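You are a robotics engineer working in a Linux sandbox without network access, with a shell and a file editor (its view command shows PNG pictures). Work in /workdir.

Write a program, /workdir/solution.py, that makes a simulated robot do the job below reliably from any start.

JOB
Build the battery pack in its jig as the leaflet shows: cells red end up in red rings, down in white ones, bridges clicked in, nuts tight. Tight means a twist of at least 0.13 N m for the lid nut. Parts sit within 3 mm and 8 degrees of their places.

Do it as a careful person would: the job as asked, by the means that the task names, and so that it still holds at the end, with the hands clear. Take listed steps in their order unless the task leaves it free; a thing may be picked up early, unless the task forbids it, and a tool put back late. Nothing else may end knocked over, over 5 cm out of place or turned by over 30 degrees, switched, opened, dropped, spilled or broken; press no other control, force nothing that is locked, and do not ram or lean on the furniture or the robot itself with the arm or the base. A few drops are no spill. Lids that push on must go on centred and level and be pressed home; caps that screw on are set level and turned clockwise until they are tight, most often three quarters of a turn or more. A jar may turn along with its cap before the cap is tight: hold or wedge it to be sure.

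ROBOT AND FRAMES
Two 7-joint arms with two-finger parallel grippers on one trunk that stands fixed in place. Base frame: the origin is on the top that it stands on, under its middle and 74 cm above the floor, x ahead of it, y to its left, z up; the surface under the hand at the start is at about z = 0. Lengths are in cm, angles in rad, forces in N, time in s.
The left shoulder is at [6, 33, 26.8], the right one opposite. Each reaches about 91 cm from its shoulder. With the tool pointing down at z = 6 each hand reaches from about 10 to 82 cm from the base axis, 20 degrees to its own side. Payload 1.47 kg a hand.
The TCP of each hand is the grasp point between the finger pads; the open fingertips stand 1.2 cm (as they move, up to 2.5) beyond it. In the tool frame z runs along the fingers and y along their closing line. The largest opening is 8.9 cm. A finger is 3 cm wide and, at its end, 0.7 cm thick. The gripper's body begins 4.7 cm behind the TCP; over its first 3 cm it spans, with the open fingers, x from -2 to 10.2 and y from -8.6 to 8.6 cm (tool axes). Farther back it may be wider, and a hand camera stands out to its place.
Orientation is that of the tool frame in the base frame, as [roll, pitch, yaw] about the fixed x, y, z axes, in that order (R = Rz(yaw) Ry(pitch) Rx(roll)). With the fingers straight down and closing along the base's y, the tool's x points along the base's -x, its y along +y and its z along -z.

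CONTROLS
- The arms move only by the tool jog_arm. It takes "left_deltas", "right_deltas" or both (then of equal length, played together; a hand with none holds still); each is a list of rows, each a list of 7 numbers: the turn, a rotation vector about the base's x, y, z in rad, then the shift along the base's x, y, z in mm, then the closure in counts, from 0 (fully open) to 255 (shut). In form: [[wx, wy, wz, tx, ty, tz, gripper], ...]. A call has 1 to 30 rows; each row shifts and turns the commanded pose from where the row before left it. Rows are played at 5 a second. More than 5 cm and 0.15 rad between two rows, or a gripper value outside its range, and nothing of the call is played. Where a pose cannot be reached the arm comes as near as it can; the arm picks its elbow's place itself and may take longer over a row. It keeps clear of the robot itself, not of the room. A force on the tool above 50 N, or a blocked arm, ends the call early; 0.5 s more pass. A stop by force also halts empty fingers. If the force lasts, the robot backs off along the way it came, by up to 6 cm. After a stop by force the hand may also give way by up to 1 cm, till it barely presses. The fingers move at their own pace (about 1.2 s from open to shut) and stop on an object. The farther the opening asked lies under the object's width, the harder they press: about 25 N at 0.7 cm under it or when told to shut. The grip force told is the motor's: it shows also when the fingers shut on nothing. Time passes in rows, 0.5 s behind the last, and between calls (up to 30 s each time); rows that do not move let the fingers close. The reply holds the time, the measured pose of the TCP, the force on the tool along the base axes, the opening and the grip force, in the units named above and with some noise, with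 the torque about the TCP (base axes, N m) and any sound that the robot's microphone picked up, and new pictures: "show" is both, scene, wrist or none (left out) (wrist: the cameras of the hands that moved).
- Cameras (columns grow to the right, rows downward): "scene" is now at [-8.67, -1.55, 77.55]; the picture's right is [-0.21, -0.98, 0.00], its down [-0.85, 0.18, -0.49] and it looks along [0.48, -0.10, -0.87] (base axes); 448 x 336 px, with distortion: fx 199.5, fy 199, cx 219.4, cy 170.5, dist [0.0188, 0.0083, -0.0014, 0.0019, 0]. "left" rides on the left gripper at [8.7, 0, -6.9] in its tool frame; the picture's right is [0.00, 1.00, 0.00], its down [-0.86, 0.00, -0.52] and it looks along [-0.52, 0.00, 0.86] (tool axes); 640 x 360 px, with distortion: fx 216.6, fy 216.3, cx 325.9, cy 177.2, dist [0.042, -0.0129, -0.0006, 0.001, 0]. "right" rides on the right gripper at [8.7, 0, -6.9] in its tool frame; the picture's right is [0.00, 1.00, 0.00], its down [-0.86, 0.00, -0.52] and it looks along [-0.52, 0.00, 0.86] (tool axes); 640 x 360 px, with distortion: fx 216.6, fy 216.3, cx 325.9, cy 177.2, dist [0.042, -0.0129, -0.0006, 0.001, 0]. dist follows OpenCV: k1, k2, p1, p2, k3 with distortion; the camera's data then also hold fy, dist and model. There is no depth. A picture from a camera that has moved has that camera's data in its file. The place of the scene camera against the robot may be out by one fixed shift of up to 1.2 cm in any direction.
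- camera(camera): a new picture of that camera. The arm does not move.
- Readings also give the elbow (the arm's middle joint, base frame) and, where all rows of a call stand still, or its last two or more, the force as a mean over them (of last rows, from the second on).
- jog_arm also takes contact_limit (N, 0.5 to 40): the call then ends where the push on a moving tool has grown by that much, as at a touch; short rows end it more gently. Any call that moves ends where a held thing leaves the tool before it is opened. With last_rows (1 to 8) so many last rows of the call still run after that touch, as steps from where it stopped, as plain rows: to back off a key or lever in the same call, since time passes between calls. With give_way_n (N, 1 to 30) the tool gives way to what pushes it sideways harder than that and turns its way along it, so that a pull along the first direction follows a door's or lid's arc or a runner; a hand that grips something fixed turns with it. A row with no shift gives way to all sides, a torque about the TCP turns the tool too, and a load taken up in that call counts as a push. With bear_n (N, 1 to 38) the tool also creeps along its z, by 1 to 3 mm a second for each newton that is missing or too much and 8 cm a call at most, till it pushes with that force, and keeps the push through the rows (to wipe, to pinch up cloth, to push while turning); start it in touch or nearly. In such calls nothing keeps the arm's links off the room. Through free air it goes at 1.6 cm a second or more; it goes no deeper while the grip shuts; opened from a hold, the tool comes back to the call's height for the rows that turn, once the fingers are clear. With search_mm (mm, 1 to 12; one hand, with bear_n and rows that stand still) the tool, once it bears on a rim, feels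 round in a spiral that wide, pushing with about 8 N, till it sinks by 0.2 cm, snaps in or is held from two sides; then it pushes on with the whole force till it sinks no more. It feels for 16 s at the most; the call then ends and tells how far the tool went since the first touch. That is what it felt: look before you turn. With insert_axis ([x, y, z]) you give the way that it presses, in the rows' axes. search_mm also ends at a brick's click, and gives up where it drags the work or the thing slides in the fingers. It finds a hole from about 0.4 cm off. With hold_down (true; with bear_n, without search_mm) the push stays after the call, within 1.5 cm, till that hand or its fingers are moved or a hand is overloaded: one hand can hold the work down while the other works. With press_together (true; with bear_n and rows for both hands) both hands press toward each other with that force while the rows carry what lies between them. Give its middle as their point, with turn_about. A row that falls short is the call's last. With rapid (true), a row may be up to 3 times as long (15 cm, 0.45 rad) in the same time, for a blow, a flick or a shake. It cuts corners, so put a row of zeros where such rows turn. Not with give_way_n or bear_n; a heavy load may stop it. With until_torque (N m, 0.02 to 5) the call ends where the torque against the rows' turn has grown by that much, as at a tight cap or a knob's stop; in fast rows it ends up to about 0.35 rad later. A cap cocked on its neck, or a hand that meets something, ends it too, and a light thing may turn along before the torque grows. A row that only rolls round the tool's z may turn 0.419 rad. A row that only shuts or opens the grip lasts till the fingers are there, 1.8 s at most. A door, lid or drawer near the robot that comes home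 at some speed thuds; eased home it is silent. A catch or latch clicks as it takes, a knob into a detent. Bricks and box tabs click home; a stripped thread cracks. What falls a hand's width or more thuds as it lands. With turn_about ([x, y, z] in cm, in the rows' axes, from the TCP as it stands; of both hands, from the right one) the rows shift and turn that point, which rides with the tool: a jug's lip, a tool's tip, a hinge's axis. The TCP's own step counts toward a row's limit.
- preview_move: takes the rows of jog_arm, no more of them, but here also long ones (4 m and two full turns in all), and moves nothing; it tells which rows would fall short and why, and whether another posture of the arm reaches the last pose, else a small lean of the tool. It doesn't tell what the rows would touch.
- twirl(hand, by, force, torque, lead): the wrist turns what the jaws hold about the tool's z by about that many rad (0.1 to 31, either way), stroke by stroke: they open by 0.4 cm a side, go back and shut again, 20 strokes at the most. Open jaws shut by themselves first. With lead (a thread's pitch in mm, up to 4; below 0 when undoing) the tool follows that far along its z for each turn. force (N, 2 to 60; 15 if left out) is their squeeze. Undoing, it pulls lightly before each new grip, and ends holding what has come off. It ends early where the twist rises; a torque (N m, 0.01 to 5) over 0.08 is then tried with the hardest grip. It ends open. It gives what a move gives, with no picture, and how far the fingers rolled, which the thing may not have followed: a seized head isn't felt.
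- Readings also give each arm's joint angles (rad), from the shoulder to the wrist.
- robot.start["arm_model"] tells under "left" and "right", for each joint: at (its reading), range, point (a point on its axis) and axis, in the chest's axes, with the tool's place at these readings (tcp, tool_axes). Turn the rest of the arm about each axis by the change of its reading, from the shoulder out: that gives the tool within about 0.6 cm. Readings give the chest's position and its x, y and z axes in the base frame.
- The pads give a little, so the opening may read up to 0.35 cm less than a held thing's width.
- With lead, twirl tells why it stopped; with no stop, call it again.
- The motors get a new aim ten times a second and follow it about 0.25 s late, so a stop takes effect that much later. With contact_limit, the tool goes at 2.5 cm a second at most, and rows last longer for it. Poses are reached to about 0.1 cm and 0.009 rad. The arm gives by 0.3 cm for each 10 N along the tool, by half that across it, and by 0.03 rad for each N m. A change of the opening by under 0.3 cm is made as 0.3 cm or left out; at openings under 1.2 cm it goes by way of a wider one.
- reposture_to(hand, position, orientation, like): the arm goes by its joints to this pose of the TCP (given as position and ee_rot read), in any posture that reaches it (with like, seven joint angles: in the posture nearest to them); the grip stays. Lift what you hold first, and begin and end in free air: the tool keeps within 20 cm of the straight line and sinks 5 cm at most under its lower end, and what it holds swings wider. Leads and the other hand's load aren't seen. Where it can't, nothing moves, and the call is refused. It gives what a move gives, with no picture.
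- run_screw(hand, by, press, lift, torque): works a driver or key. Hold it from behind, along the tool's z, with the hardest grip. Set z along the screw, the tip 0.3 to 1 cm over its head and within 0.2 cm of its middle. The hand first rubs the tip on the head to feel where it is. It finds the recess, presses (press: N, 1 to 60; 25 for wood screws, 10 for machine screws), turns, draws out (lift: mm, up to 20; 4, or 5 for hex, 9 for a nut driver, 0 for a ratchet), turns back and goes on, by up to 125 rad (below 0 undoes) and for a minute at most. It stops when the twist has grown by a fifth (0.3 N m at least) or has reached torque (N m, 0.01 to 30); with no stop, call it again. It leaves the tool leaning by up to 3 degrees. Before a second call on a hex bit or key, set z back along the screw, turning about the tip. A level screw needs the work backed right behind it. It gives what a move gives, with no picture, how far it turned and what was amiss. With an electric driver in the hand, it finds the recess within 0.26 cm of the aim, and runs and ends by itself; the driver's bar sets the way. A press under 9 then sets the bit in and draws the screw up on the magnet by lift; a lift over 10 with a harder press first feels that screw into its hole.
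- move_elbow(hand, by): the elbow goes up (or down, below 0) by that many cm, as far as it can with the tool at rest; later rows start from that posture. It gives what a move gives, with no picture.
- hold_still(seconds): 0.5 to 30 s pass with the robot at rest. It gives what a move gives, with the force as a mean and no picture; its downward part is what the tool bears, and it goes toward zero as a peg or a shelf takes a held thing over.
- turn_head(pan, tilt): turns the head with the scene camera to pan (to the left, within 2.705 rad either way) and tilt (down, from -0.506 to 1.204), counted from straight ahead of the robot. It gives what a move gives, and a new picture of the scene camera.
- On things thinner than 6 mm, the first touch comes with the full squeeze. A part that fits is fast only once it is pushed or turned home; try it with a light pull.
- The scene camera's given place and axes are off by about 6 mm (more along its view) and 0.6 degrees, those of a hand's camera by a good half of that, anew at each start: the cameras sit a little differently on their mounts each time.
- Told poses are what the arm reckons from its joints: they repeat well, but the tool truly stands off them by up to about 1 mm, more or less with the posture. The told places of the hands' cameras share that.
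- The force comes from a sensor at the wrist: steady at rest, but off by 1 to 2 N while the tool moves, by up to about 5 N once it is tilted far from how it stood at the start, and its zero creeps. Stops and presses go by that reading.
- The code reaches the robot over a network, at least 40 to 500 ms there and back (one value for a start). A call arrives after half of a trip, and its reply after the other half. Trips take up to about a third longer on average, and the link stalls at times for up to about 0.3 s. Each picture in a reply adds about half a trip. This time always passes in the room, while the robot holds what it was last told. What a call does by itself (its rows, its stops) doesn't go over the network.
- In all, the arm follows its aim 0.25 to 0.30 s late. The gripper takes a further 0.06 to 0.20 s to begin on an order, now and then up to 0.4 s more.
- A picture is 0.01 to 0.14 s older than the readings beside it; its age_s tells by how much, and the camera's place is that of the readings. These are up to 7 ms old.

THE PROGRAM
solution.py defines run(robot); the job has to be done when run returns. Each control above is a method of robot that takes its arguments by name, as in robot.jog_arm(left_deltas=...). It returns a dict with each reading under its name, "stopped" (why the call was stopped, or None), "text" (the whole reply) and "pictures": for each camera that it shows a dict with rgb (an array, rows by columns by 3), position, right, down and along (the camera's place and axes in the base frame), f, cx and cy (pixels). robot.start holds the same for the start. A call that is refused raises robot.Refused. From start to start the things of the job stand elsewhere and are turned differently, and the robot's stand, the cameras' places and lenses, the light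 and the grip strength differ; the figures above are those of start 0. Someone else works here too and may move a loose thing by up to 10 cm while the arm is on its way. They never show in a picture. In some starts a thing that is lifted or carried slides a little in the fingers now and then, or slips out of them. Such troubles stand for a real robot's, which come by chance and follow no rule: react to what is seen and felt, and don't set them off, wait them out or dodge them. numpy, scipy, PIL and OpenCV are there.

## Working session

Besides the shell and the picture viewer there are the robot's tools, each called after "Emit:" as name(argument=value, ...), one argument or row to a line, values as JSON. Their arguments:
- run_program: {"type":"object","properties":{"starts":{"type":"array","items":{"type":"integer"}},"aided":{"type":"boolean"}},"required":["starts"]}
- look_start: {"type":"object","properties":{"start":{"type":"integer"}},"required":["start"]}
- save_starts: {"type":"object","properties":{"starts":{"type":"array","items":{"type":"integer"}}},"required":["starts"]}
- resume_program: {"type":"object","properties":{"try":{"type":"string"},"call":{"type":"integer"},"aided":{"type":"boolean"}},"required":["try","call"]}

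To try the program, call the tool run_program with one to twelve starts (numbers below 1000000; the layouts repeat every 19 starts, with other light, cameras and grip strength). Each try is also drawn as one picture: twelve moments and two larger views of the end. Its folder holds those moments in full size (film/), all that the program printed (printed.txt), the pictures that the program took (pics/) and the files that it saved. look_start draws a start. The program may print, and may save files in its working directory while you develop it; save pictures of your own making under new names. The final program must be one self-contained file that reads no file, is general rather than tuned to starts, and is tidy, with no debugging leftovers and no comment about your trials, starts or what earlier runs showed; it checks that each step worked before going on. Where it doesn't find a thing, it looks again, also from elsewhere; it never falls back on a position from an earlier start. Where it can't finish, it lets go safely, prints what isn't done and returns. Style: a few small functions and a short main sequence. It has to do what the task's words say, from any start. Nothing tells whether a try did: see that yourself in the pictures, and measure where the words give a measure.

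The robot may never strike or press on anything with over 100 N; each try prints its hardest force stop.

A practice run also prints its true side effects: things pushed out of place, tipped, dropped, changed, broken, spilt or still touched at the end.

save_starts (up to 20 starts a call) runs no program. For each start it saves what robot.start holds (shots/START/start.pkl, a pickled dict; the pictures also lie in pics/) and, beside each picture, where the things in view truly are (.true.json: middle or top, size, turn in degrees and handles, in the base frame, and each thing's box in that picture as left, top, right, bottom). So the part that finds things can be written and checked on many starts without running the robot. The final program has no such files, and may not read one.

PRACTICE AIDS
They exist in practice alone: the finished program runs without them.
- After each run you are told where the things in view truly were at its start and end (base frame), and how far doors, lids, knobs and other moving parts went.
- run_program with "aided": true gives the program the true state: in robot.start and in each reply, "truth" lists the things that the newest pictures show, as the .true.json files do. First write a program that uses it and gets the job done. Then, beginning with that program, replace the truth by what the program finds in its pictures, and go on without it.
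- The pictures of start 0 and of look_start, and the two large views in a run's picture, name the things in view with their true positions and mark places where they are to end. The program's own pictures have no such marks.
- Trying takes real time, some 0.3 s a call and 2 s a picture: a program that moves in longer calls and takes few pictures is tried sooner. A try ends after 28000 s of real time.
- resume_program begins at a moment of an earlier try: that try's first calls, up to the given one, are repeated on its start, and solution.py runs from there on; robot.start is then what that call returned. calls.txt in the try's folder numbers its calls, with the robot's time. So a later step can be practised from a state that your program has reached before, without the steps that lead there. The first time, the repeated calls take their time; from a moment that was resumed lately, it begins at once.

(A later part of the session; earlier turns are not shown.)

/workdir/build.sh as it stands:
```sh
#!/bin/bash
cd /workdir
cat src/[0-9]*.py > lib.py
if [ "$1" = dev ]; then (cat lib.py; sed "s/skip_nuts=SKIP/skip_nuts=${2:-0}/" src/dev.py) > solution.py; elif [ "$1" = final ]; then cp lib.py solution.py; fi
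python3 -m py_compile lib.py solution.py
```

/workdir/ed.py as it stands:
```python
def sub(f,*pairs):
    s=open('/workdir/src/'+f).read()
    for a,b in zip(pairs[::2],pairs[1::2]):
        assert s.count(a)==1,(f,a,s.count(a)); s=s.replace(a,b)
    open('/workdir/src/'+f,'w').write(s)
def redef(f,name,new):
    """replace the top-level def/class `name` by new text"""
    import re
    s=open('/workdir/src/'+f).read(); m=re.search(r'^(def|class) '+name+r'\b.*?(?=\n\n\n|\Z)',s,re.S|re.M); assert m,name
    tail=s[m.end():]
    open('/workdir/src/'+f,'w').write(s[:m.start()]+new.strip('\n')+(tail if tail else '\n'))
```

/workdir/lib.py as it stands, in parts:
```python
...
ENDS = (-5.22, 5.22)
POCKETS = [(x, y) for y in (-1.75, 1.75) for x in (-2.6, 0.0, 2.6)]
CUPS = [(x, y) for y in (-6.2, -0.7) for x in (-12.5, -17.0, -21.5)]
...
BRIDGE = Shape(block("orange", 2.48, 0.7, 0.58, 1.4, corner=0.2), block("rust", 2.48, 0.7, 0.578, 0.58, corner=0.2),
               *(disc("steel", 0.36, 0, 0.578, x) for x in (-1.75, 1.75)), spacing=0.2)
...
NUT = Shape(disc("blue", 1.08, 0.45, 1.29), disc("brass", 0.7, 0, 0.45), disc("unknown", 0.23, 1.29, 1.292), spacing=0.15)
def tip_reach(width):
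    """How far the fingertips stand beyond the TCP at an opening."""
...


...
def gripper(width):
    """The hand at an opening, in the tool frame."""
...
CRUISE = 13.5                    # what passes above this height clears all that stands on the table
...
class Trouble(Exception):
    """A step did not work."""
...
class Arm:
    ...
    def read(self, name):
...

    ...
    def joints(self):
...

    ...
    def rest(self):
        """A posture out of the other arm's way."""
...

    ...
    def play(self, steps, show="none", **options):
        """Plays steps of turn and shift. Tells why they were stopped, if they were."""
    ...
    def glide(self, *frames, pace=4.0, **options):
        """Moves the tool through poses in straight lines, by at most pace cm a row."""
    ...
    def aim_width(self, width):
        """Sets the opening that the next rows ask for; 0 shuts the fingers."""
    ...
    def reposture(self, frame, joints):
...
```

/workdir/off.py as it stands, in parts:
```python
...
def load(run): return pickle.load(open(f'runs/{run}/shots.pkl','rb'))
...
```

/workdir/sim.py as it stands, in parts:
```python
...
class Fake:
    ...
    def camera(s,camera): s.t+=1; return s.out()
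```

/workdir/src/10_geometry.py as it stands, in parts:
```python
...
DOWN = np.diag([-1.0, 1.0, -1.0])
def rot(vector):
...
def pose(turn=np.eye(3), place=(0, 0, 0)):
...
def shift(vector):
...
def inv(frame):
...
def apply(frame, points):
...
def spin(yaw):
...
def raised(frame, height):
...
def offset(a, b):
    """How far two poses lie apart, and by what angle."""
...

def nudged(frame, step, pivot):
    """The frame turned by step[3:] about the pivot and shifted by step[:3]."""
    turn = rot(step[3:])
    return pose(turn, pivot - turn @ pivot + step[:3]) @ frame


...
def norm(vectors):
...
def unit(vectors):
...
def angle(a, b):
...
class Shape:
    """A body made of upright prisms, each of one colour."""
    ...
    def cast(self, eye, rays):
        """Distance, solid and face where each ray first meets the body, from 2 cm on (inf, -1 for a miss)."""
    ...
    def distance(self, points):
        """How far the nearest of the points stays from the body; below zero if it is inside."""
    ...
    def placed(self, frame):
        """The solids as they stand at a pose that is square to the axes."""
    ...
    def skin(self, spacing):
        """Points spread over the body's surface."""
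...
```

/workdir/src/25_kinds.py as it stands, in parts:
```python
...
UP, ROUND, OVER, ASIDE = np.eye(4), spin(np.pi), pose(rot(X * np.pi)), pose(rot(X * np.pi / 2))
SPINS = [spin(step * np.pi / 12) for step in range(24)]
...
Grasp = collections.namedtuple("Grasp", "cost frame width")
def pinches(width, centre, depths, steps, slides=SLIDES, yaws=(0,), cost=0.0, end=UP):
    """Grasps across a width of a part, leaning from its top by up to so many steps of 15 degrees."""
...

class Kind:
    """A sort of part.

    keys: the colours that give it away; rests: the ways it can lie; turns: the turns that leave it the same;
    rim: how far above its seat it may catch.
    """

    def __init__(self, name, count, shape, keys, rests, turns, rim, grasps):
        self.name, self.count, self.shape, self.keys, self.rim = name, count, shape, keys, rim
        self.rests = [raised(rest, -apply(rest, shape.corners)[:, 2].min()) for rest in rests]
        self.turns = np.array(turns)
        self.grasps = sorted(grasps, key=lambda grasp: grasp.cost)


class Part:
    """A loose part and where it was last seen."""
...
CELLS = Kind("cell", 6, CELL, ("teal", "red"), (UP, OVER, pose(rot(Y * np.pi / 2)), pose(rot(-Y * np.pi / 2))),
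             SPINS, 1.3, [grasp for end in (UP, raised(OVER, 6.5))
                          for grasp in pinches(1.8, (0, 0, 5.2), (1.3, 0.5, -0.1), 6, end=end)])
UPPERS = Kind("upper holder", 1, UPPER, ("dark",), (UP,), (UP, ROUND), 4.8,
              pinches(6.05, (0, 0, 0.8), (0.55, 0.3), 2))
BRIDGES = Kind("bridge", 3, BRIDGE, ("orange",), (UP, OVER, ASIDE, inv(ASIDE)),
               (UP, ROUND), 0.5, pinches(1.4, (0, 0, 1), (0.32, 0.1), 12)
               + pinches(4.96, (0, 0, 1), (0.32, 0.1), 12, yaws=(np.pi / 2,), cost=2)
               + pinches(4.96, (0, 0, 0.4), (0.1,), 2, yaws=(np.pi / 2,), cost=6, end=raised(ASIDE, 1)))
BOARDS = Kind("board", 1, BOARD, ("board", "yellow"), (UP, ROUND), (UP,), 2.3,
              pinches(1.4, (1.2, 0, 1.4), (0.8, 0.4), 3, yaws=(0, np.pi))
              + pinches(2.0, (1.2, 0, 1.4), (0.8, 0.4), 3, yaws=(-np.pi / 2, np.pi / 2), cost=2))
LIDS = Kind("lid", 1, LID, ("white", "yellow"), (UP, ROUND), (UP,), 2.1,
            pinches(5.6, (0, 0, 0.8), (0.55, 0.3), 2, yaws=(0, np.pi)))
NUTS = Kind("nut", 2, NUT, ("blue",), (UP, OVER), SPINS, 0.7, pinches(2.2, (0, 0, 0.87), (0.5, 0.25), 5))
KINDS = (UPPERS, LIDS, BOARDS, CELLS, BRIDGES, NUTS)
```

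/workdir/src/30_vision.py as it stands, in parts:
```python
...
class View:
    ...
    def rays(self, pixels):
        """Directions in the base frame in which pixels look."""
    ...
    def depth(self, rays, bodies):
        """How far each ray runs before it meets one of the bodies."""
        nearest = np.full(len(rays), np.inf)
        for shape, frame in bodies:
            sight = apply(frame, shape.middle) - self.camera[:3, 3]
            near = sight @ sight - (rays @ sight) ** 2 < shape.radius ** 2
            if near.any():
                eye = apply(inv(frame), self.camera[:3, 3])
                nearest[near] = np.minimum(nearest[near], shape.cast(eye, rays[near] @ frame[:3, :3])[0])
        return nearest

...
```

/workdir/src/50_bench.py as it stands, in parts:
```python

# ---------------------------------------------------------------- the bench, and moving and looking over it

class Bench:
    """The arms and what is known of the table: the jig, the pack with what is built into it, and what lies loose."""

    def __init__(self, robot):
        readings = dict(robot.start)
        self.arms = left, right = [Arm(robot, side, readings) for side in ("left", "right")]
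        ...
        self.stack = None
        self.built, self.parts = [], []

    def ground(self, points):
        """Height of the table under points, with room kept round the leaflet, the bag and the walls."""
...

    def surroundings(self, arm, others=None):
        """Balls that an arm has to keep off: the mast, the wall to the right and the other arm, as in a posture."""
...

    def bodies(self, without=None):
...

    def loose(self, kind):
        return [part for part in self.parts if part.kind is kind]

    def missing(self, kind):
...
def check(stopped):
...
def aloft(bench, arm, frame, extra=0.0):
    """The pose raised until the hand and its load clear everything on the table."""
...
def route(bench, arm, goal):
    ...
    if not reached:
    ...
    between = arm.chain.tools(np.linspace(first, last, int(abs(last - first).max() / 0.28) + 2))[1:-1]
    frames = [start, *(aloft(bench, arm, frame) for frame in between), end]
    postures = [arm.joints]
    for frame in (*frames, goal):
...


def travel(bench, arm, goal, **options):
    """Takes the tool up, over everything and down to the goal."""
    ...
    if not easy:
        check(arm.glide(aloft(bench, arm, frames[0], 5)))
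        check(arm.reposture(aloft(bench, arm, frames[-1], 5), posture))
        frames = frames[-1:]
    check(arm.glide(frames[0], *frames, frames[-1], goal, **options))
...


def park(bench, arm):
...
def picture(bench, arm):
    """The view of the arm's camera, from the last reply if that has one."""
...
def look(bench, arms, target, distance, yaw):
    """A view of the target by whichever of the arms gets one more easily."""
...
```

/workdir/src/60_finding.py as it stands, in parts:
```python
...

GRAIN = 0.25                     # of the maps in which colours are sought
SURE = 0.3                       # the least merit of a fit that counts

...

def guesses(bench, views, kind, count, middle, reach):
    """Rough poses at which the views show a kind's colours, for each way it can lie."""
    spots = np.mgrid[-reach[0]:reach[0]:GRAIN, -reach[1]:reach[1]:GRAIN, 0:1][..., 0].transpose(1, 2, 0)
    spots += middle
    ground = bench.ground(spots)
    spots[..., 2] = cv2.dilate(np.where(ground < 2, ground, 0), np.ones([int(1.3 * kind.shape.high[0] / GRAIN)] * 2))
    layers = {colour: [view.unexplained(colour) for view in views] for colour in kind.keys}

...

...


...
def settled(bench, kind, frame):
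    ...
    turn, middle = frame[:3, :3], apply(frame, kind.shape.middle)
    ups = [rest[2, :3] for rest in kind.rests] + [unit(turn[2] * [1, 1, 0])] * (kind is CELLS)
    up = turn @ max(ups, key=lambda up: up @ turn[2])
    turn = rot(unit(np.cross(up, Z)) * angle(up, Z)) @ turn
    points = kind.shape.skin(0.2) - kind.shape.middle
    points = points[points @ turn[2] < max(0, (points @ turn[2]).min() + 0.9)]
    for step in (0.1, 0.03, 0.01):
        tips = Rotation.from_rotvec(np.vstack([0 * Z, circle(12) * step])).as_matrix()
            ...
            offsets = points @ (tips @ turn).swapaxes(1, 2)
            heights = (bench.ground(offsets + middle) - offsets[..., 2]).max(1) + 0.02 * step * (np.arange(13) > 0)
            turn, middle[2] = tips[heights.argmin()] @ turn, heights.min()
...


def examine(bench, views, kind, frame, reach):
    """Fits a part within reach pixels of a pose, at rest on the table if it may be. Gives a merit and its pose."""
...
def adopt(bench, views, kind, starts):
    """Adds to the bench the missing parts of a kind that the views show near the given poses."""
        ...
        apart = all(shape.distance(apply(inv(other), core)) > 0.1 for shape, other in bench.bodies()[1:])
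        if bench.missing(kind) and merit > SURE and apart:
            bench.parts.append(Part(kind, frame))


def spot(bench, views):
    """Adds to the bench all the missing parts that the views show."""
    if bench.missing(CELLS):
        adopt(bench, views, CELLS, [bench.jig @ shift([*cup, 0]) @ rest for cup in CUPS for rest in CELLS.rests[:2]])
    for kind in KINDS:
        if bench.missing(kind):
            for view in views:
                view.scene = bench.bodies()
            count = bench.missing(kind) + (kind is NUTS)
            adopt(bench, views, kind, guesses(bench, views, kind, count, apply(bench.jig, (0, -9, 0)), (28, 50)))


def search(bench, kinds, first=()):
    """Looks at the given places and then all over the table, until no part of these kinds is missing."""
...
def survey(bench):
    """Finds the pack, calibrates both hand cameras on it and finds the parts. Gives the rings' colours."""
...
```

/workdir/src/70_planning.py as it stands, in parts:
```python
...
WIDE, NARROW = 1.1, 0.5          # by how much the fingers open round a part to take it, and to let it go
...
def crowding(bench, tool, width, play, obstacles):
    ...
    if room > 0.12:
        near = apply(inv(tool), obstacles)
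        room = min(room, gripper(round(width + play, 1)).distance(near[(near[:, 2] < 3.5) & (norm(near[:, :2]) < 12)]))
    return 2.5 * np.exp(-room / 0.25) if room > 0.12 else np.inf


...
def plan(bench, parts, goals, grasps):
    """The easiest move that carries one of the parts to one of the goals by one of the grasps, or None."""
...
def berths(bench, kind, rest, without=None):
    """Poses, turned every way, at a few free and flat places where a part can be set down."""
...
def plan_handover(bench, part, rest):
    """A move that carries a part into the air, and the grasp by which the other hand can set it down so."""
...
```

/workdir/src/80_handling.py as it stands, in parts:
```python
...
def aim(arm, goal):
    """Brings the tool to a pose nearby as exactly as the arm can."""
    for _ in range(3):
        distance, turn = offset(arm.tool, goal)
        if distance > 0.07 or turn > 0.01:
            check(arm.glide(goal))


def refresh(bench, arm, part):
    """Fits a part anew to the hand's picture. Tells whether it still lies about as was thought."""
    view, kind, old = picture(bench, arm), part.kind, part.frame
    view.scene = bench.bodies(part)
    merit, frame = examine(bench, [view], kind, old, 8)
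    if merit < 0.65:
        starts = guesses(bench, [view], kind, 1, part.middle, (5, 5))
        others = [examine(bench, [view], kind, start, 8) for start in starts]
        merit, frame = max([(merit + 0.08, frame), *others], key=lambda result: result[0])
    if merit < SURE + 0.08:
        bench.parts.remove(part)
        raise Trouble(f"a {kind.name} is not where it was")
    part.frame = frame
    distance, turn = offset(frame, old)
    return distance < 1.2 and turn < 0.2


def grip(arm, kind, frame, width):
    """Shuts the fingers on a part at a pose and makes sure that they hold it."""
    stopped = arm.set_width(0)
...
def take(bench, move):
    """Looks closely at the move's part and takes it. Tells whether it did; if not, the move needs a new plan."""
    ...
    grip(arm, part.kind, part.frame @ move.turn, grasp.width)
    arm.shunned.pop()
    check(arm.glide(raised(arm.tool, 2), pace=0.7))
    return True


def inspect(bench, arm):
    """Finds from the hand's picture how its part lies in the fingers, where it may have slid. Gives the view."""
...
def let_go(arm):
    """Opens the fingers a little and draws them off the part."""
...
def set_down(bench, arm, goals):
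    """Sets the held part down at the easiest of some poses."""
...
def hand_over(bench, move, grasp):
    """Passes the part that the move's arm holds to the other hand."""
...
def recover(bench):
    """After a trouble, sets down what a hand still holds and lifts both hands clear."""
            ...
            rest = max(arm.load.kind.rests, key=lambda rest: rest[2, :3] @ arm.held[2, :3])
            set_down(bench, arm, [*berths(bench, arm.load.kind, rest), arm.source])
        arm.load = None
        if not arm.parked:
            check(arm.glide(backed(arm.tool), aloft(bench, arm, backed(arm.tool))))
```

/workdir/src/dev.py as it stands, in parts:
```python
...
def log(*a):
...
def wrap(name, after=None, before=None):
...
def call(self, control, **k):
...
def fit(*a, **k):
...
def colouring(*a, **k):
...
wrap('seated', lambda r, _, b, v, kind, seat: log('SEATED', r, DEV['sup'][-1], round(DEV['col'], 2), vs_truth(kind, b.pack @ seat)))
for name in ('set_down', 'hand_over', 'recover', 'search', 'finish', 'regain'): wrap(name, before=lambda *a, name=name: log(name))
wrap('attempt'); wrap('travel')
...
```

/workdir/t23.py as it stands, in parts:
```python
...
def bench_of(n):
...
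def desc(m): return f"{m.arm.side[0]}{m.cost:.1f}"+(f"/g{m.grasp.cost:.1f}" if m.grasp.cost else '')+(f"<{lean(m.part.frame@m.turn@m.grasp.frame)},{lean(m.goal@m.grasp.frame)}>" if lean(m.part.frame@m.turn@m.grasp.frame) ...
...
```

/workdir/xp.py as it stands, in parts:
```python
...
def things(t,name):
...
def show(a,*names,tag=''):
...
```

```bash
cd /workdir; cat > /tmp/e.py <<'E'
from ed import *
# ---- bench
sub('50_bench.py',
'''        self.built, self.parts = [], []
''','''        self.built, self.parts = [], []
        self.lost = []           # parts that could not be had where they were thought to be
''',
'''    def surroundings(self''','''    def floor(self, ceiling):
        """A function that gives the height of what could bear something at points, if it is under the ceiling."""
        def cells(points):
            return tuple(np.moveaxis(np.clip(points[..., :2] / GRAIN + 300.5, 0, 599).astype(int), -1, 0))

        tops, obstacles = np.zeros((600, 600), "f4"), self.obstacles()
        np.maximum.at(tops, cells(obstacles), obstacles[:, 2])
        for operation in (cv2.MORPH_CLOSE, cv2.MORPH_OPEN):
            tops = cv2.morphologyEx(tops, operation, np.ones((3, 3)))
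        tops *= tops < ceiling
        return lambda points: np.maximum(self.ground(points), tops[cells(points)])

    def surroundings(self''',
'''    frames = [start, *(aloft(bench, arm, frame) for frame in between), end]
''','''    between[:, 0, 3] = np.minimum(between[:, 0, 3], bench.jig[0, 3] + 16)
    frames = [start, *(aloft(bench, arm, frame) for frame in between), end]
''',
'''        check(arm.glide(aloft(bench, arm, frames[0], 5)))
        check(arm.reposture(aloft(bench, arm, frames[-1], 5), posture))
''','''        check(arm.glide(aloft(bench, arm, frames[0], 5)))
        check(arm.reposture(aloft(bench, arm, frames[-1], 5), posture))
''',
'''    distance, turn = offset(arm.tool, goal)
    if distance > 0.7 or turn > 0.07:
        raise Trouble("the arm fell short of a pose")
''','''    if not near(arm.tool, goal, 0.6, 0.06):
        check(arm.glide(goal, **options))
    if not near(arm.tool, goal, 0.6, 0.06):
        raise Trouble("the arm fell short of a pose")
''',
'''# ---------------------------------------------------------------- the bench, and moving and looking over it

''','''# ---------------------------------------------------------------- the bench, and moving and looking over it

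GRAIN = 0.25                     # of the maps of the table


''')
open('src/50_bench.py','a').write('''

def glimpses(bench, sights):
    """Views of targets, each from a distance and a side, but for those that cannot be had."""
    for sight in sights:
        with contextlib.suppress(Trouble):
            yield look(bench, bench.arms, *sight)
''')
sub('10_geometry.py','''def nudged(''','''def near(a, b, distance, turn):
    return bool(np.less(offset(a, b), (distance, turn)).all())


def nudged(''')
sub('70_planning.py','''        near = apply(inv(tool), obstacles)
        room = min(room, gripper(round(width + play, 1)).distance(near[(near[:, 2] < 3.5) & (norm(near[:, :2]) < 12)]))
''','''        points = apply(inv(tool), obstacles)
        points = points[(points[:, 2] < 3.5) & (norm(points[:, :2]) < 12)]
        room = min(room, gripper(round(width + play, 1)).distance(points))
''')
sub('30_vision.py','''            near = sight @ sight - (rays @ sight) ** 2 < shape.radius ** 2
            if near.any():
                eye = apply(inv(frame), self.camera[:3, 3])
                nearest[near] = np.minimum(nearest[near], shape.cast(eye, rays[near] @ frame[:3, :3])[0])
''','''            close = sight @ sight - (rays @ sight) ** 2 < shape.radius ** 2
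            if close.any():
                eye = apply(inv(frame), self.camera[:3, 3])
                nearest[close] = np.minimum(nearest[close], shape.cast(eye, rays[close] @ frame[:3, :3])[0])
''')
# ---- finding
sub('60_finding.py','''GRAIN = 0.25                     # of the maps in which colours are sought
''','',
'''def guesses(bench, views, kind, count, middle, reach):
    """Rough poses at which the views show a kind's colours, for each way it can lie."""
''','''def guesses(bench, views, kind, count, middle, reach, ceiling=0):
    """Rough poses at which the views show a kind's colours, for each way it can lie on what is under the ceiling."""
''',
'''    spots[..., 2] = cv2.dilate(np.where(ground < 2, ground, 0), np.ones([int(1.3 * kind.shape.high[0] / GRAIN)] * 2))
''','''    overhang = np.ones([int(1.3 * kind.shape.high[0] / GRAIN)] * 2)
    spots[..., 2] = cv2.dilate(np.where(ground < 2, bench.floor(ceiling)(spots), 0), overhang)
''',
'''[unit(turn[2] * [1, 1, 0])] * (kind is CELLS)
''','''[unit(turn[2] * [1, 1, 0])] * (kind in (CELLS, NUTS))
''',
'''    points = points[points @ turn[2] < max(0, (points @ turn[2]).min() + 0.9)]
''','''    lowest = (points @ turn[2]).min()
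    points = points[points @ turn[2] < max(0, lowest + 0.9)]
    floor = bench.floor(middle[2] + lowest + kind.shape.radius * np.sin(angle(up, Z)) + 0.6)
''',
'''            heights = (bench.ground(offsets + middle) - offsets[..., 2])''','''            heights = (floor(offsets + middle) - offsets[..., 2])''',
'''        if bench.missing(kind) and merit > SURE and apart:
''','''        doubts = sum(norm(part.middle - apply(frame, kind.shape.middle)) < 1.5 for part in bench.lost)
        if bench.missing(kind) and merit > SURE + min(0.1 * doubts, 0.3) and apart:
''')
redef('60_finding.py','spot','''
def spot(bench, views):
    """Adds to the bench all the missing parts that the views show. One that was lost may lie on top of things."""
    if bench.missing(CELLS):
        adopt(bench, views, CELLS, [bench.jig @ shift([*cup, 0]) @ rest for cup in CUPS for rest in CELLS.rests[:2]])
    for kind in KINDS:
        if bench.missing(kind):
            for view in views:
                view.scene = bench.bodies()
            count, middle = bench.missing(kind) + (kind is NUTS), apply(bench.jig, (0, -9, 0))
            adopt(bench, views, kind, [frame for ceiling in ((0, 3, CRUISE) if bench.lost else (0,))
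                                       for frame in guesses(bench, views, kind, count, middle, (28, 50), ceiling)])
''')
redef('60_finding.py','search','''
def search(bench, kinds):
    """Looks all over the table, until no part of these kinds is missing."""
    places = [(-20, -14, np.pi), (-26, 3, 0), (0, -20, np.pi), (0, 7, 0), (26, 3, 0), (20, -14, np.pi), (-42, -6, 0)]
    sights = ((apply(bench.jig, (x, y, 0)), 30, yaw) for x, y, yaw in places if any(map(bench.missing, kinds)))
    views = []
    for view in glimpses(bench, sights):
        views.append(view)
        spot(bench, views[-3:])
''')
# ---- kinds
sub('25_kinds.py','''NUTS = Kind("nut", 2, NUT, ("blue",), (UP, OVER), SPINS, 0.7, pinches(2.2, (0, 0, 0.87), (0.5, 0.25), 5))
''','''NUTS = Kind("nut", 2, NUT, ("blue",), (UP, OVER, ASIDE, inv(ASIDE)), SPINS, 0.7,
            pinches(2.18, (0, 0, 0.87), (0.5, 0.25), 12))
''')
# ---- handling
sub('80_handling.py','''        distance, turn = offset(arm.tool, goal)
        if distance > 0.07 or turn > 0.01:
''','''        if not near(arm.tool, goal, 0.07, 0.01):
''',
'''    bench.parts.remove(part)
    arm.shunned.append(tool)
''','''    bench.lose(part)
    arm.shunned.append(tool)
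''',
'''    arm.shunned.pop()
    check(arm.glide(raised(arm.tool, 2), pace=0.7))
''','''    arm.shunned.pop()
    bench.lost.pop()
    check(arm.glide(raised(arm.tool, 2), pace=0.7))
''',
'''            set_down(bench, arm, [*berths(bench, arm.load.kind, rest), arm.source])
        arm.load = None
''','''            set_down(bench, arm, [*berths(bench, arm.load.kind, rest), arm.source])
        if arm.load:
            bench.lost.append(Part(arm.load.kind, arm.held))
        arm.load = None
''')
sub('50_bench.py','''    def loose(self, kind):''','''    def lose(self, part):
        self.parts.remove(part)
        self.lost.append(part)

    def loose(self, kind):''')
redef('80_handling.py','refresh','''
def refresh(bench, arm, part):
    """Fits a part anew to the hand's picture, unless it is hidden. Tells whether it still lies about as was thought."""
    view, kind, old = picture(bench, arm), part.kind, part.frame
    bench.lose(part)
    view.scene = bench.bodies()
    sights = apply(old, kind.shape.skin(1.0)) - view.camera[:3, 3]
    if np.mean(view.depth(unit(sights), view.scene) < norm(sights) - 1) < 0.6:
        merit, frame = examine(bench, [view], kind, old, 8)
        if merit < 0.65:
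            starts = guesses(bench, [view], kind, 1, part.middle, (5, 5), part.middle[2])
            others = [examine(bench, [view], kind, start, 8) for start in starts]
            merit, frame = max([(merit + 0.08, frame), *others], key=lambda result: result[0])
        if merit < SURE + 0.08:
            raise Trouble(f"a {kind.name} is not where it was")
        part.frame = frame
    bench.parts.append(bench.lost.pop())
    return near(part.frame, old, 1.2, 0.2)
''')
redef('80_handling.py','relay','''
def relay(bench, parts, rest):
    """Moves one of the parts to where it lies free and the right way up, or at least more nearly so."""
    part = min(parts, key=lambda part: angle(part.frame[2, :3], rest[2, :3]))
    kind, askew = part.kind, angle(part.frame[2, :3], rest[2, :3])
    for lean in [0] + [lean for lean in (0.52, 1.83) if kind is NUTS and lean < askew - 0.4]:
        leant = grounded(kind.shape, pose(rot(Y * lean)) @ rest)
        move = plan(bench, [part], berths(bench, kind, leant, part), kind.grasps)
        if move:
            if take(bench, move):
                set_down(bench, move.arm, berths(bench, kind, leant))
            return
    move, grasp = plan_handover(bench, part, rest)
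    if not move:
        bench.lose(part)
        raise Trouble(f"there is no way to take a {kind.name}")
    if take(bench, move):
        hand_over(bench, move, grasp)
        set_down(bench, move.arm.other, berths(bench, kind, rest))
''')
sub('25_kinds.py','''class Kind:''','''def grounded(shape, frame):
    """The pose moved up or down until the shape just touches the level zero."""
    return raised(frame, -apply(frame, shape.skin(0.2))[:, 2].min())


class Kind:''',
'''[raised(rest, -apply(rest, shape.corners)[:, 2].min()) for rest in rests]''','''[grounded(shape, rest) for rest in rests]''')
E
PYTHONPATH=. python3 /tmp/e.py
cat > src/90_building.py <<'E'


# ---------------------------------------------------------------- building the pack

TIGHT = 0.17                     # N m, with a margin over the 0.13 that the job asks for
RUN_ON = 14                      # rad; leaves a nut just short of the lid, which a single tight nut would lever up
NUT_SEATS = [shift([x, 0, 10]) for x in ENDS]


def locate_pack(bench, view):
    """Fits the pack anew to a view, since it has some play in the jig."""
    view.scene = view.scene[2:]
    pack, support = fit(bench.stack, [view], bench.pack, (0.2, 0.2, 0, 0, 0, 0.01), (5, 3, 2))
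    if support > 0.4:
        bench.pack = pack


def line_up(bench, arm, seat):
    """Measures the held part and the pack from one picture, and brings the part right over its seat."""
    kind = arm.load.kind
    over = aloft(bench, arm, bench.pack @ seat @ inv(arm.load.frame))
    aside = over[:3, 1] * np.sign(over[:3, 1] @ [-1, 0.1, 0]) * 7 * (kind.shape.radius > 5)
    travel(bench, arm, shift(aside) @ over, show="wrist")
    locate_pack(bench, inspect(bench, arm))
    tool = bench.pack @ seat @ inv(arm.load.frame)
    check(arm.glide(aloft(bench, arm, tool)))
    check(arm.glide(raised(tool, kind.rim + 0.8), contact_limit=10))
    aim(arm, raised(tool, kind.rim + 0.8))


def above_seat(bench, arm, seat):
    middle = arm.load.kind.shape.middle
    return (apply(arm.held, middle) - apply(bench.pack @ seat, middle))[2]


def lower(bench, arm, seat, force):
    """Lowers the held part until it touches. Gives its height over its seat."""
    stopped = arm.glide(raised(arm.tool, -above_seat(bench, arm, seat) - 0.5), pace=0.2, contact_limit=force)
    if stopped and "force on the tool changed" not in stopped:
        raise Trouble(stopped)
    return above_seat(bench, arm, seat)


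def bear(arm, force, steps=(np.zeros(6),) * 6, **options):
    """Presses straight down. Tells whether a search found its hole."""
    stopped = arm.play(steps, bear_n=force, insert_axis=[0, 0, -1], **options) or ""
    if "left the tool" in stopped:
        raise Trouble(stopped)
    return "it sank" in stopped


def lead_in(bench, arm, seat, force, height):
    """Leads the held part to within a height of its seat under a light press, feeling for the way if it catches."""
    if lower(bench, arm, seat, force / 2 + 1) > height:
        bear(arm, force)
    if above_seat(bench, arm, seat) > height and bear(arm, force, search_mm=4):
        return True
    return above_seat(bench, arm, seat) < height


def slide_home(bench, arm, seat):
    """Lowers a part that needs no force into its seat."""
    for _ in range(2):
        if lower(bench, arm, seat, 7) < 0.55:
            return True
        bear(arm, 9, search_mm=5)
    return above_seat(bench, arm, seat) < 0.55


def click_home(bench, arm, seat):
    """Brings a bridge's pins into their holes and presses until it snaps."""
    arm.heard = ""
    if not lead_in(bench, arm, seat, 9, 0.33):
        return False
    if "snap" not in arm.heard:
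        bear(arm, 20)
    if "snap" not in arm.heard:
        let_go(arm)
        raise Trouble("a bridge did not click in")
    return True


def load_borne(arm):
    """The downward pull on the hand at rest."""
    arm.call("hold_still", seconds=0.6)
    return -arm.read("mean force")[2]


def twirl(arm, by):
    """Turns the nut between the fingers clockwise. Tells whether it got tight."""
    arm.load = None
    arm.aim_width(NUTS.grasps[0].width + WIDE)
    stopped = arm.call("twirl", hand=arm.side, by=by, lead=0.7, torque=TIGHT)["stopped"] or ""
    if "nothing" in stopped:
        raise Trouble(stopped)
    return "rose to the torque" in stopped


def screw_on(bench, arm, seat):
    """Starts a nut on its rod under a light press, tries it with a light pull and runs it most of the way down."""
    free = load_borne(arm)
    if not lead_in(bench, arm, seat, 4, 0.5):
        return False
    room = int((2.9 + arm.outward * arm.joints[0, 6]) / 0.3)
    step = np.r_[arm.tool[:3, 2] * 0.3, 0, 0, 0]
    bear(arm, 4, [-step] * (7 - room) + [step] * 7 + [0 * step], give_way_n=3,
         turn_about=(arm.held - arm.tool)[:3, 3].tolist())
    check(arm.glide(raised(arm.tool, 0.3), pace=0.15))
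    if load_borne(arm) < free + 0.7:
        return False
    check(arm.glide(raised(arm.tool, -0.25), pace=0.15))
    twirl(arm, RUN_ON)
    return True


def reach_into(bench, kind, seat, grasp, play):
    """Brings a hand over a part that stands in its seat. Gives the arm and its pose at the grasp."""
    move = plan(bench, [Part(kind, bench.pack @ seat)], bench.pack @ seat @ kind.turns, [grasp])
    if not move:
        raise Trouble(f"a {kind.name} cannot be reached in its seat")
    arm, tool = move.arm, inv(bench.pack) @ move.goal @ grasp.frame
    park(bench, arm.other)
    arm.aim_width(grasp.width + play)
    travel(bench, arm, raised(bench.pack @ tool, 3), show="wrist")
    locate_pack(bench, picture(bench, arm))
    aim(arm, raised(bench.pack @ tool, 2))
    return arm, bench.pack @ tool


def press_in(bench, seat):
    """Presses on a bridge that seems to stand in its seat. Tells whether it is right down after that."""
    grasp = Grasp(0, pose(DOWN, Z * (BRIDGE.high[2] + tip_reach(0) + 0.3)), 0.0)
    arm, tool = reach_into(bench, BRIDGES, seat, grasp, 0)
    arm.glide(raised(tool, -0.5), pace=0.2, contact_limit=4)
    bear(arm, 28)
    height = (arm.tool - tool)[2, 3] + 0.3
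    let_go(arm)
    return height < 0.15


def tighten(bench, seat):
    """Turns a nut that is on its rod until it is tight. Tells whether it got so."""
    grasp = NUTS.grasps[0]
    grasp = grasp._replace(frame=raised(grasp.frame, 0.15))
    arm, tool = reach_into(bench, NUTS, seat, grasp, WIDE)
    check(arm.glide(tool, pace=0.4, contact_limit=6))
    tight = any(twirl(arm, 20) for _ in range(3))
    let_go(arm)
    return tight


def seated(bench, views, kind, seat):
    """Whether the views show a part of the kind in its seat."""
    place = bench.pack @ seat
    frame, support = fit(kind.shape, views, place, (0.15, 0.15, 0.15, 0.02, 0.02, 0.03), (5, 3, 2))
    return support * colouring(kind.shape, views, frame) > SURE and offset(frame, place)[0] < 0.5


def regain(bench, kind, seat):
    """Looks for a part that has gone missing. Tells whether it is in its seat."""
    targets = [part.middle * [1, 1, 0] for part in bench.lost[-1:]] + [(bench.pack @ seat)[:3, 3]]
    views = list(glimpses(bench, itertools.product(targets, [22], (0, np.pi))))
    if seated(bench, views[-2:], kind, seat) and (kind is not BRIDGES or press_in(bench, seat)):
        return True
    spot(bench, views)
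    search(bench, [kind])
    return False


def attempt(bench, kind, seat):
    """Takes one step toward having a part of the kind in its seat. Tells whether it is there."""
    if bench.missing(kind) and regain(bench, kind, seat):
        return True
    if not bench.loose(kind):
        raise Trouble(f"no {kind.name} was found")
    parts = [part for part in bench.loose(kind) if norm((part.middle - bench.pack[:3, 3])[:2] / [4.2, 7]) < 1]
    parts = parts or bench.loose(kind)
    level = [part for part in parts if kind is not NUTS or part.frame[2, 2] > 0.998]
    grasps = [grasp for grasp in kind.grasps
              if grasp.cost < (0.1 if kind is NUTS else 3) and (seat @ grasp.frame)[2, 2] < -0.8]
    move = plan(bench, level, bench.pack @ seat @ kind.turns, grasps)
    if not move:
        relay(bench, parts, kind.rests[int(seat[2, 2] < 0)])
        return False
    turned = inv(bench.pack) @ move.goal
    if not take(bench, move):
        return False
    if abs(move.arm.width - move.grasp.width) > 0.13:
        raise Trouble(f"a {kind.name} lies askew in the fingers")
    home = {BRIDGES: click_home, NUTS: screw_on}.get(kind, slide_home)
    for _ in range(3):
        line_up(bench, move.arm, turned)
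        if home(bench, move.arm, turned):
            let_go(move.arm)
            if not seated(bench, [picture(bench, move.arm)], kind, seat):
                raise Trouble(f"a {kind.name} is not seen in its place")
            return True
    raise Trouble(f"a {kind.name} did not go into its place")


def insist(bench, trials, step, *arguments):
    """Repeats a step until it tells that it is done, clearing the hands after each trouble. Tells whether it did."""
    troubled = False
    for _ in range(trials):
        try:
            if troubled:
                recover(bench)
            troubled = False
            if step(bench, *arguments):
                return True
        except Trouble as trouble:
            troubled = True
            print(f"Trying again: {str(trouble).split(';')[0]}.")
    return False


def seats(colours):
    """Each step of the leaflet: a kind of part and its seat in the pack's frame."""
    cells = [(CELLS, shift([*pocket, 0.4]) @ CELLS.rests[colour != "red"]) for pocket, colour in zip(POCKETS, colours)]
    bridges = [(BRIDGES, shift([x, 0, 6.9]) @ spin(np.pi / 2)) for x, _ in POCKETS[:3]]
    nuts = [(NUTS, seat) for seat in NUT_SEATS]
    return [*cells, (UPPERS, raised(UP, 5.9)), *bridges, (BOARDS, raised(UP, 8.4)), (LIDS, raised(UP, 8.6)), *nuts]


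def build(bench):
    """Goes through the leaflet's steps."""
    for kind, seat in seats(survey(bench)):
        if not insist(bench, 14, attempt, kind, seat):
            raise Trouble(f"a {kind.name} could not be fitted")
        bench.stack = Shape(*bench.stack.solids, *kind.shape.placed(seat))
        bench.built.append(kind)
    for seat in NUT_SEATS[::-1]:
        if not insist(bench, 3, tighten, seat):
            raise Trouble("a nut did not get tight")


def withdraw(bench):
    """Sets down whatever is held and takes both hands out of the way."""
    recover(bench)
    for arm in bench.arms:
        park(bench, arm)
    return True


def run(robot):
    bench = Bench(robot)
    try:
        build(bench)
        print("The pack is built.")
    except Trouble as trouble:
        left = [kind.name for kind in KINDS if bench.built.count(kind) < kind.count]
        print(f"Stopped because {trouble}. Not done: {', '.join(left + ['tightening the nuts'])}.")
    insist(bench, 3, withdraw)
E
sed -i "s/for name in ('set_down', 'hand_over', 'recover', 'search', 'finish', 'regain')/for name in ('set_down', 'hand_over', 'recover', 'search', 'press_in', 'tighten', 'regain')/" src/dev.py
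cat >> src/dev.py <<'E'
wrap('load_borne', lambda r, *a: log(f'borne {r:.2f}'))
wrap('press_in', lambda r, *a: log('press_in', r))
wrap('lead_in', lambda r, _, b, arm, seat, *a: log('lead_in', r, f'{above_seat(b, arm, seat):.2f}', arm.read('ft_force')))
E
./build.sh dev 0; grep -m2 -A14 "hold_still" runs/015_start59/replies.txt | grep "mean\|^#" | cut -c1-100
```

```text
#129 right hold_still {'seconds': 1.5} clock: 395.7
left_mean force: [0.42, 0.11, 0.16]
right_mean force: [0.24, -0.08, 0.21]
#198 right hold_still {'seconds': 1.5} clock: 607.2
left_mean force: [0.14, 0.03, 0.05]
right_mean force: [0.22, 0.36, 0.33]
```

```bash
cd /workdir; cat > /tmp/e.py <<'E'
from ed import *
sub('80_handling.py','''            starts = guesses(bench, [view], kind, 1, part.middle, (5, 5), part.middle[2])
''','''            starts = guesses(bench, [view], kind, 1, part.middle, (5, 5), points[:, 2].min() + 0.6)
''','''    sights = apply(old, kind.shape.skin(1.0)) - view.camera[:3, 3]
''','''    points = apply(old, kind.shape.skin(1.0))
    sights = points - view.camera[:3, 3]
''')
E
PYTHONPATH=. python3 /tmp/e.py; ./build.sh dev 0; cat t23.py; OMP_NUM_THREADS=1 python3 - <<'E'
from off import *
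for k in KINDS: print(k.name,[ (round(r[2,3],3), round(-apply(pose(r[:3,:3]),k.shape.corners)[:,2].min(),3)) for r in k.rests], len(k.grasps))
E
```

```text
"""offline planning test on the true layouts"""
from sim import *
import sys,time
KIND={'pack cell':CELLS,'upper cell hol':UPPERS,'contact bridge':BRIDGES,'protection boa':BOARDS,'pack lid':LIDS,'lid nut':NUTS}
def bench_of(n):
    b=Bench(Fake(n)); T=truth(n); L=[t for t in T if t[0].startswith('lower')][0][1]
    b.jig=b.pack=shift([*L[:2],.8])@spin(-np.pi/2); b.stack=lower_holder(['red','white']*3)
    for name,c,yaw,tl,_ in T:
        if name not in KIND: continue
        k=KIND[name]; r=UP if tl<60 else OVER if tl>120 else k.rests[2]
        f=shift(c)@spin(np.radians(yaw+90*(k is BRIDGES or (k is CELLS and tl==90))))@pose(r[:3,:3])@shift(-k.shape.middle)
        if k is NUTS and tl>20: f=shift(c)@pose(rot(Y*np.radians(tl)))@shift(-k.shape.middle)
        else: f=settled(b,k,f)
        b.parts.append(Part(k,f))
    return b
def lean(T): return round(np.degrees(angle(T[:3,2],-Z)))
def desc(m): return f"{m.arm.side[0]}{m.cost:.1f}"+(f"/g{m.grasp.cost:.1f}" if m.grasp.cost else '')+(f"<{lean(m.part.frame@m.turn@m.grasp.frame)},{lean(m.goal@m.grasp.frame)}>" if lean(m.part.frame@m.turn@m.grasp.frame)+lean(m.goal@m.grasp.frame) else '')
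def go(n):
    b=bench_of(n); out=[]; t0=time.time(); b.arms[1].parked=True
    for kind,seat in seats(['red','white']*3):
        for it in range(3):
            parts = [part for part in b.loose(kind) if kind is not NUTS or part.frame[2, 2] > 0.998]
            grasps = [grasp for grasp in kind.grasps if grasp.cost < (0.1 if kind is NUTS else 3) and (seat @ grasp.frame)[2, 2] < -0.8]
            m=plan(b,parts,b.pack@seat@kind.turns,grasps)
            if m:
                out.append(kind.name[:2]+':'+desc(m)); b.parts.remove(m.part); m.arm.parked=False; m.arm.other.parked=True; break
            rest=kind.rests[int(seat[2,2]<0)]; p=sorted(b.loose(kind), key=lambda part: angle(part.frame[2, :3], rest[2, :3]))[0]; B=berths(b,kind,rest,p); t1=time.time()
            m=plan(b,[p],B,kind.grasps)
            if m: out.append(f'[RELAY {kind.name} {p.middle.round()} {desc(m)} to {m.goal[:2,3].round()} {time.time()-t1:.0f}s]'); p.frame=m.goal; continue
            m,g=plan_handover(b,p,rest)
            if m: out.append(f'[HANDOVER {kind.name} {p.middle.round()} {desc(m)} g{g.cost:.1f} {time.time()-t1:.0f}s]'); p.frame=B[0]; continue
            out.append(f'[NONE {kind.name} {p.middle.round()} {len(B)}]'); b.parts.remove(p); break
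        b.stack=Shape(*b.stack.solids,*kind.shape.placed(seat))
    print(n,f'{time.time()-t0:.0f}s',*[o for o in out if len(sys.argv)>1 or not re.fullmatch(r'..:.[0-4]\.\d',o)],flush=True)
if __name__=='__main__':
    from multiprocessing import Pool
    Pool(2).map(go,[int(a) for a in sys.argv[1:]] or range(19),1)
upper holder [(np.float64(0.0), np.float64(0.002))] 30
lid [(np.float64(0.0), np.float64(-0.0)), (np.float64(0.0), np.float64(-0.0))] 60
board [(np.float64(0.0), np.float64(0.002)), (np.float64(0.0), np.float64(0.002))] 168
cell [(np.float64(0.0), np.float64(0.002)), (np.float64(6.5), np.float64(6.5)), (np.float64(0.894), np.float64(0.9)), (np.float64(0.894), np.float64(0.9))] 234
bridge [(np.float64(0.0), np.float64(-0.0)), (np.float64(1.4), np.float64(1.4)), (np.float64(0.7), np.float64(0.7)), (np.float64(0.7), np.float64(0.7))] 315
nut [(np.float64(0.0), np.float64(-0.0)), (np.float64(1.29), np.float64(1.292)), (np.float64(1.075), np.float64(1.08)), (np.float64(1.075), np.float64(1.08))] 150
```

```bash
cd /workdir; cat > t32.py <<'E'
from t23 import *
b=bench_of(4); b.parts=[p for p in b.parts if p.kind is NUTS][:1]; p=b.parts[0]
for tilt in (0.75,np.pi/2,np.pi):
  for place,yaw in (((38,-3,.8),0.3),((20,12,.8),2),((14,-8,0),-1)):
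    p.frame=shift(place)@spin(yaw)@grounded(NUT,pose(rot(Y*tilt))); t=time.time(); out=None
    for ln in [0]+[l for l in (.52,1.83) if l<tilt-.4]:
        m=plan(b,[p],berths(b,NUTS,grounded(NUT,pose(rot(Y*ln))),p),NUTS.grasps)
        if m: out=(ln,desc(m)); break
    print(round(tilt,2),place,out,round(time.time()-t,1))
E
OMP_NUM_THREADS=1 timeout 500 python3 t32.py
```

```text
0.75 (38, -3, 0.8) (0, 'r6.8/g3.8<13,30>') 1.9
0.75 (20, 12, 0.8) (0, 'r8.0/g3.8<13,30>') 2.8
0.75 (14, -8, 0) (0, 'l8.5/g3.3<43,0>') 2.6
1.57 (38, -3, 0.8) (0.52, 'l9.8/g4.6<15,45>') 1.7
1.57 (20, 12, 0.8) None 1.9
1.57 (14, -8, 0) None 0.7
3.14 (38, -3, 0.8) None 1.1
3.14 (20, 12, 0.8) None 1.3
3.14 (14, -8, 0) None 1.0
```

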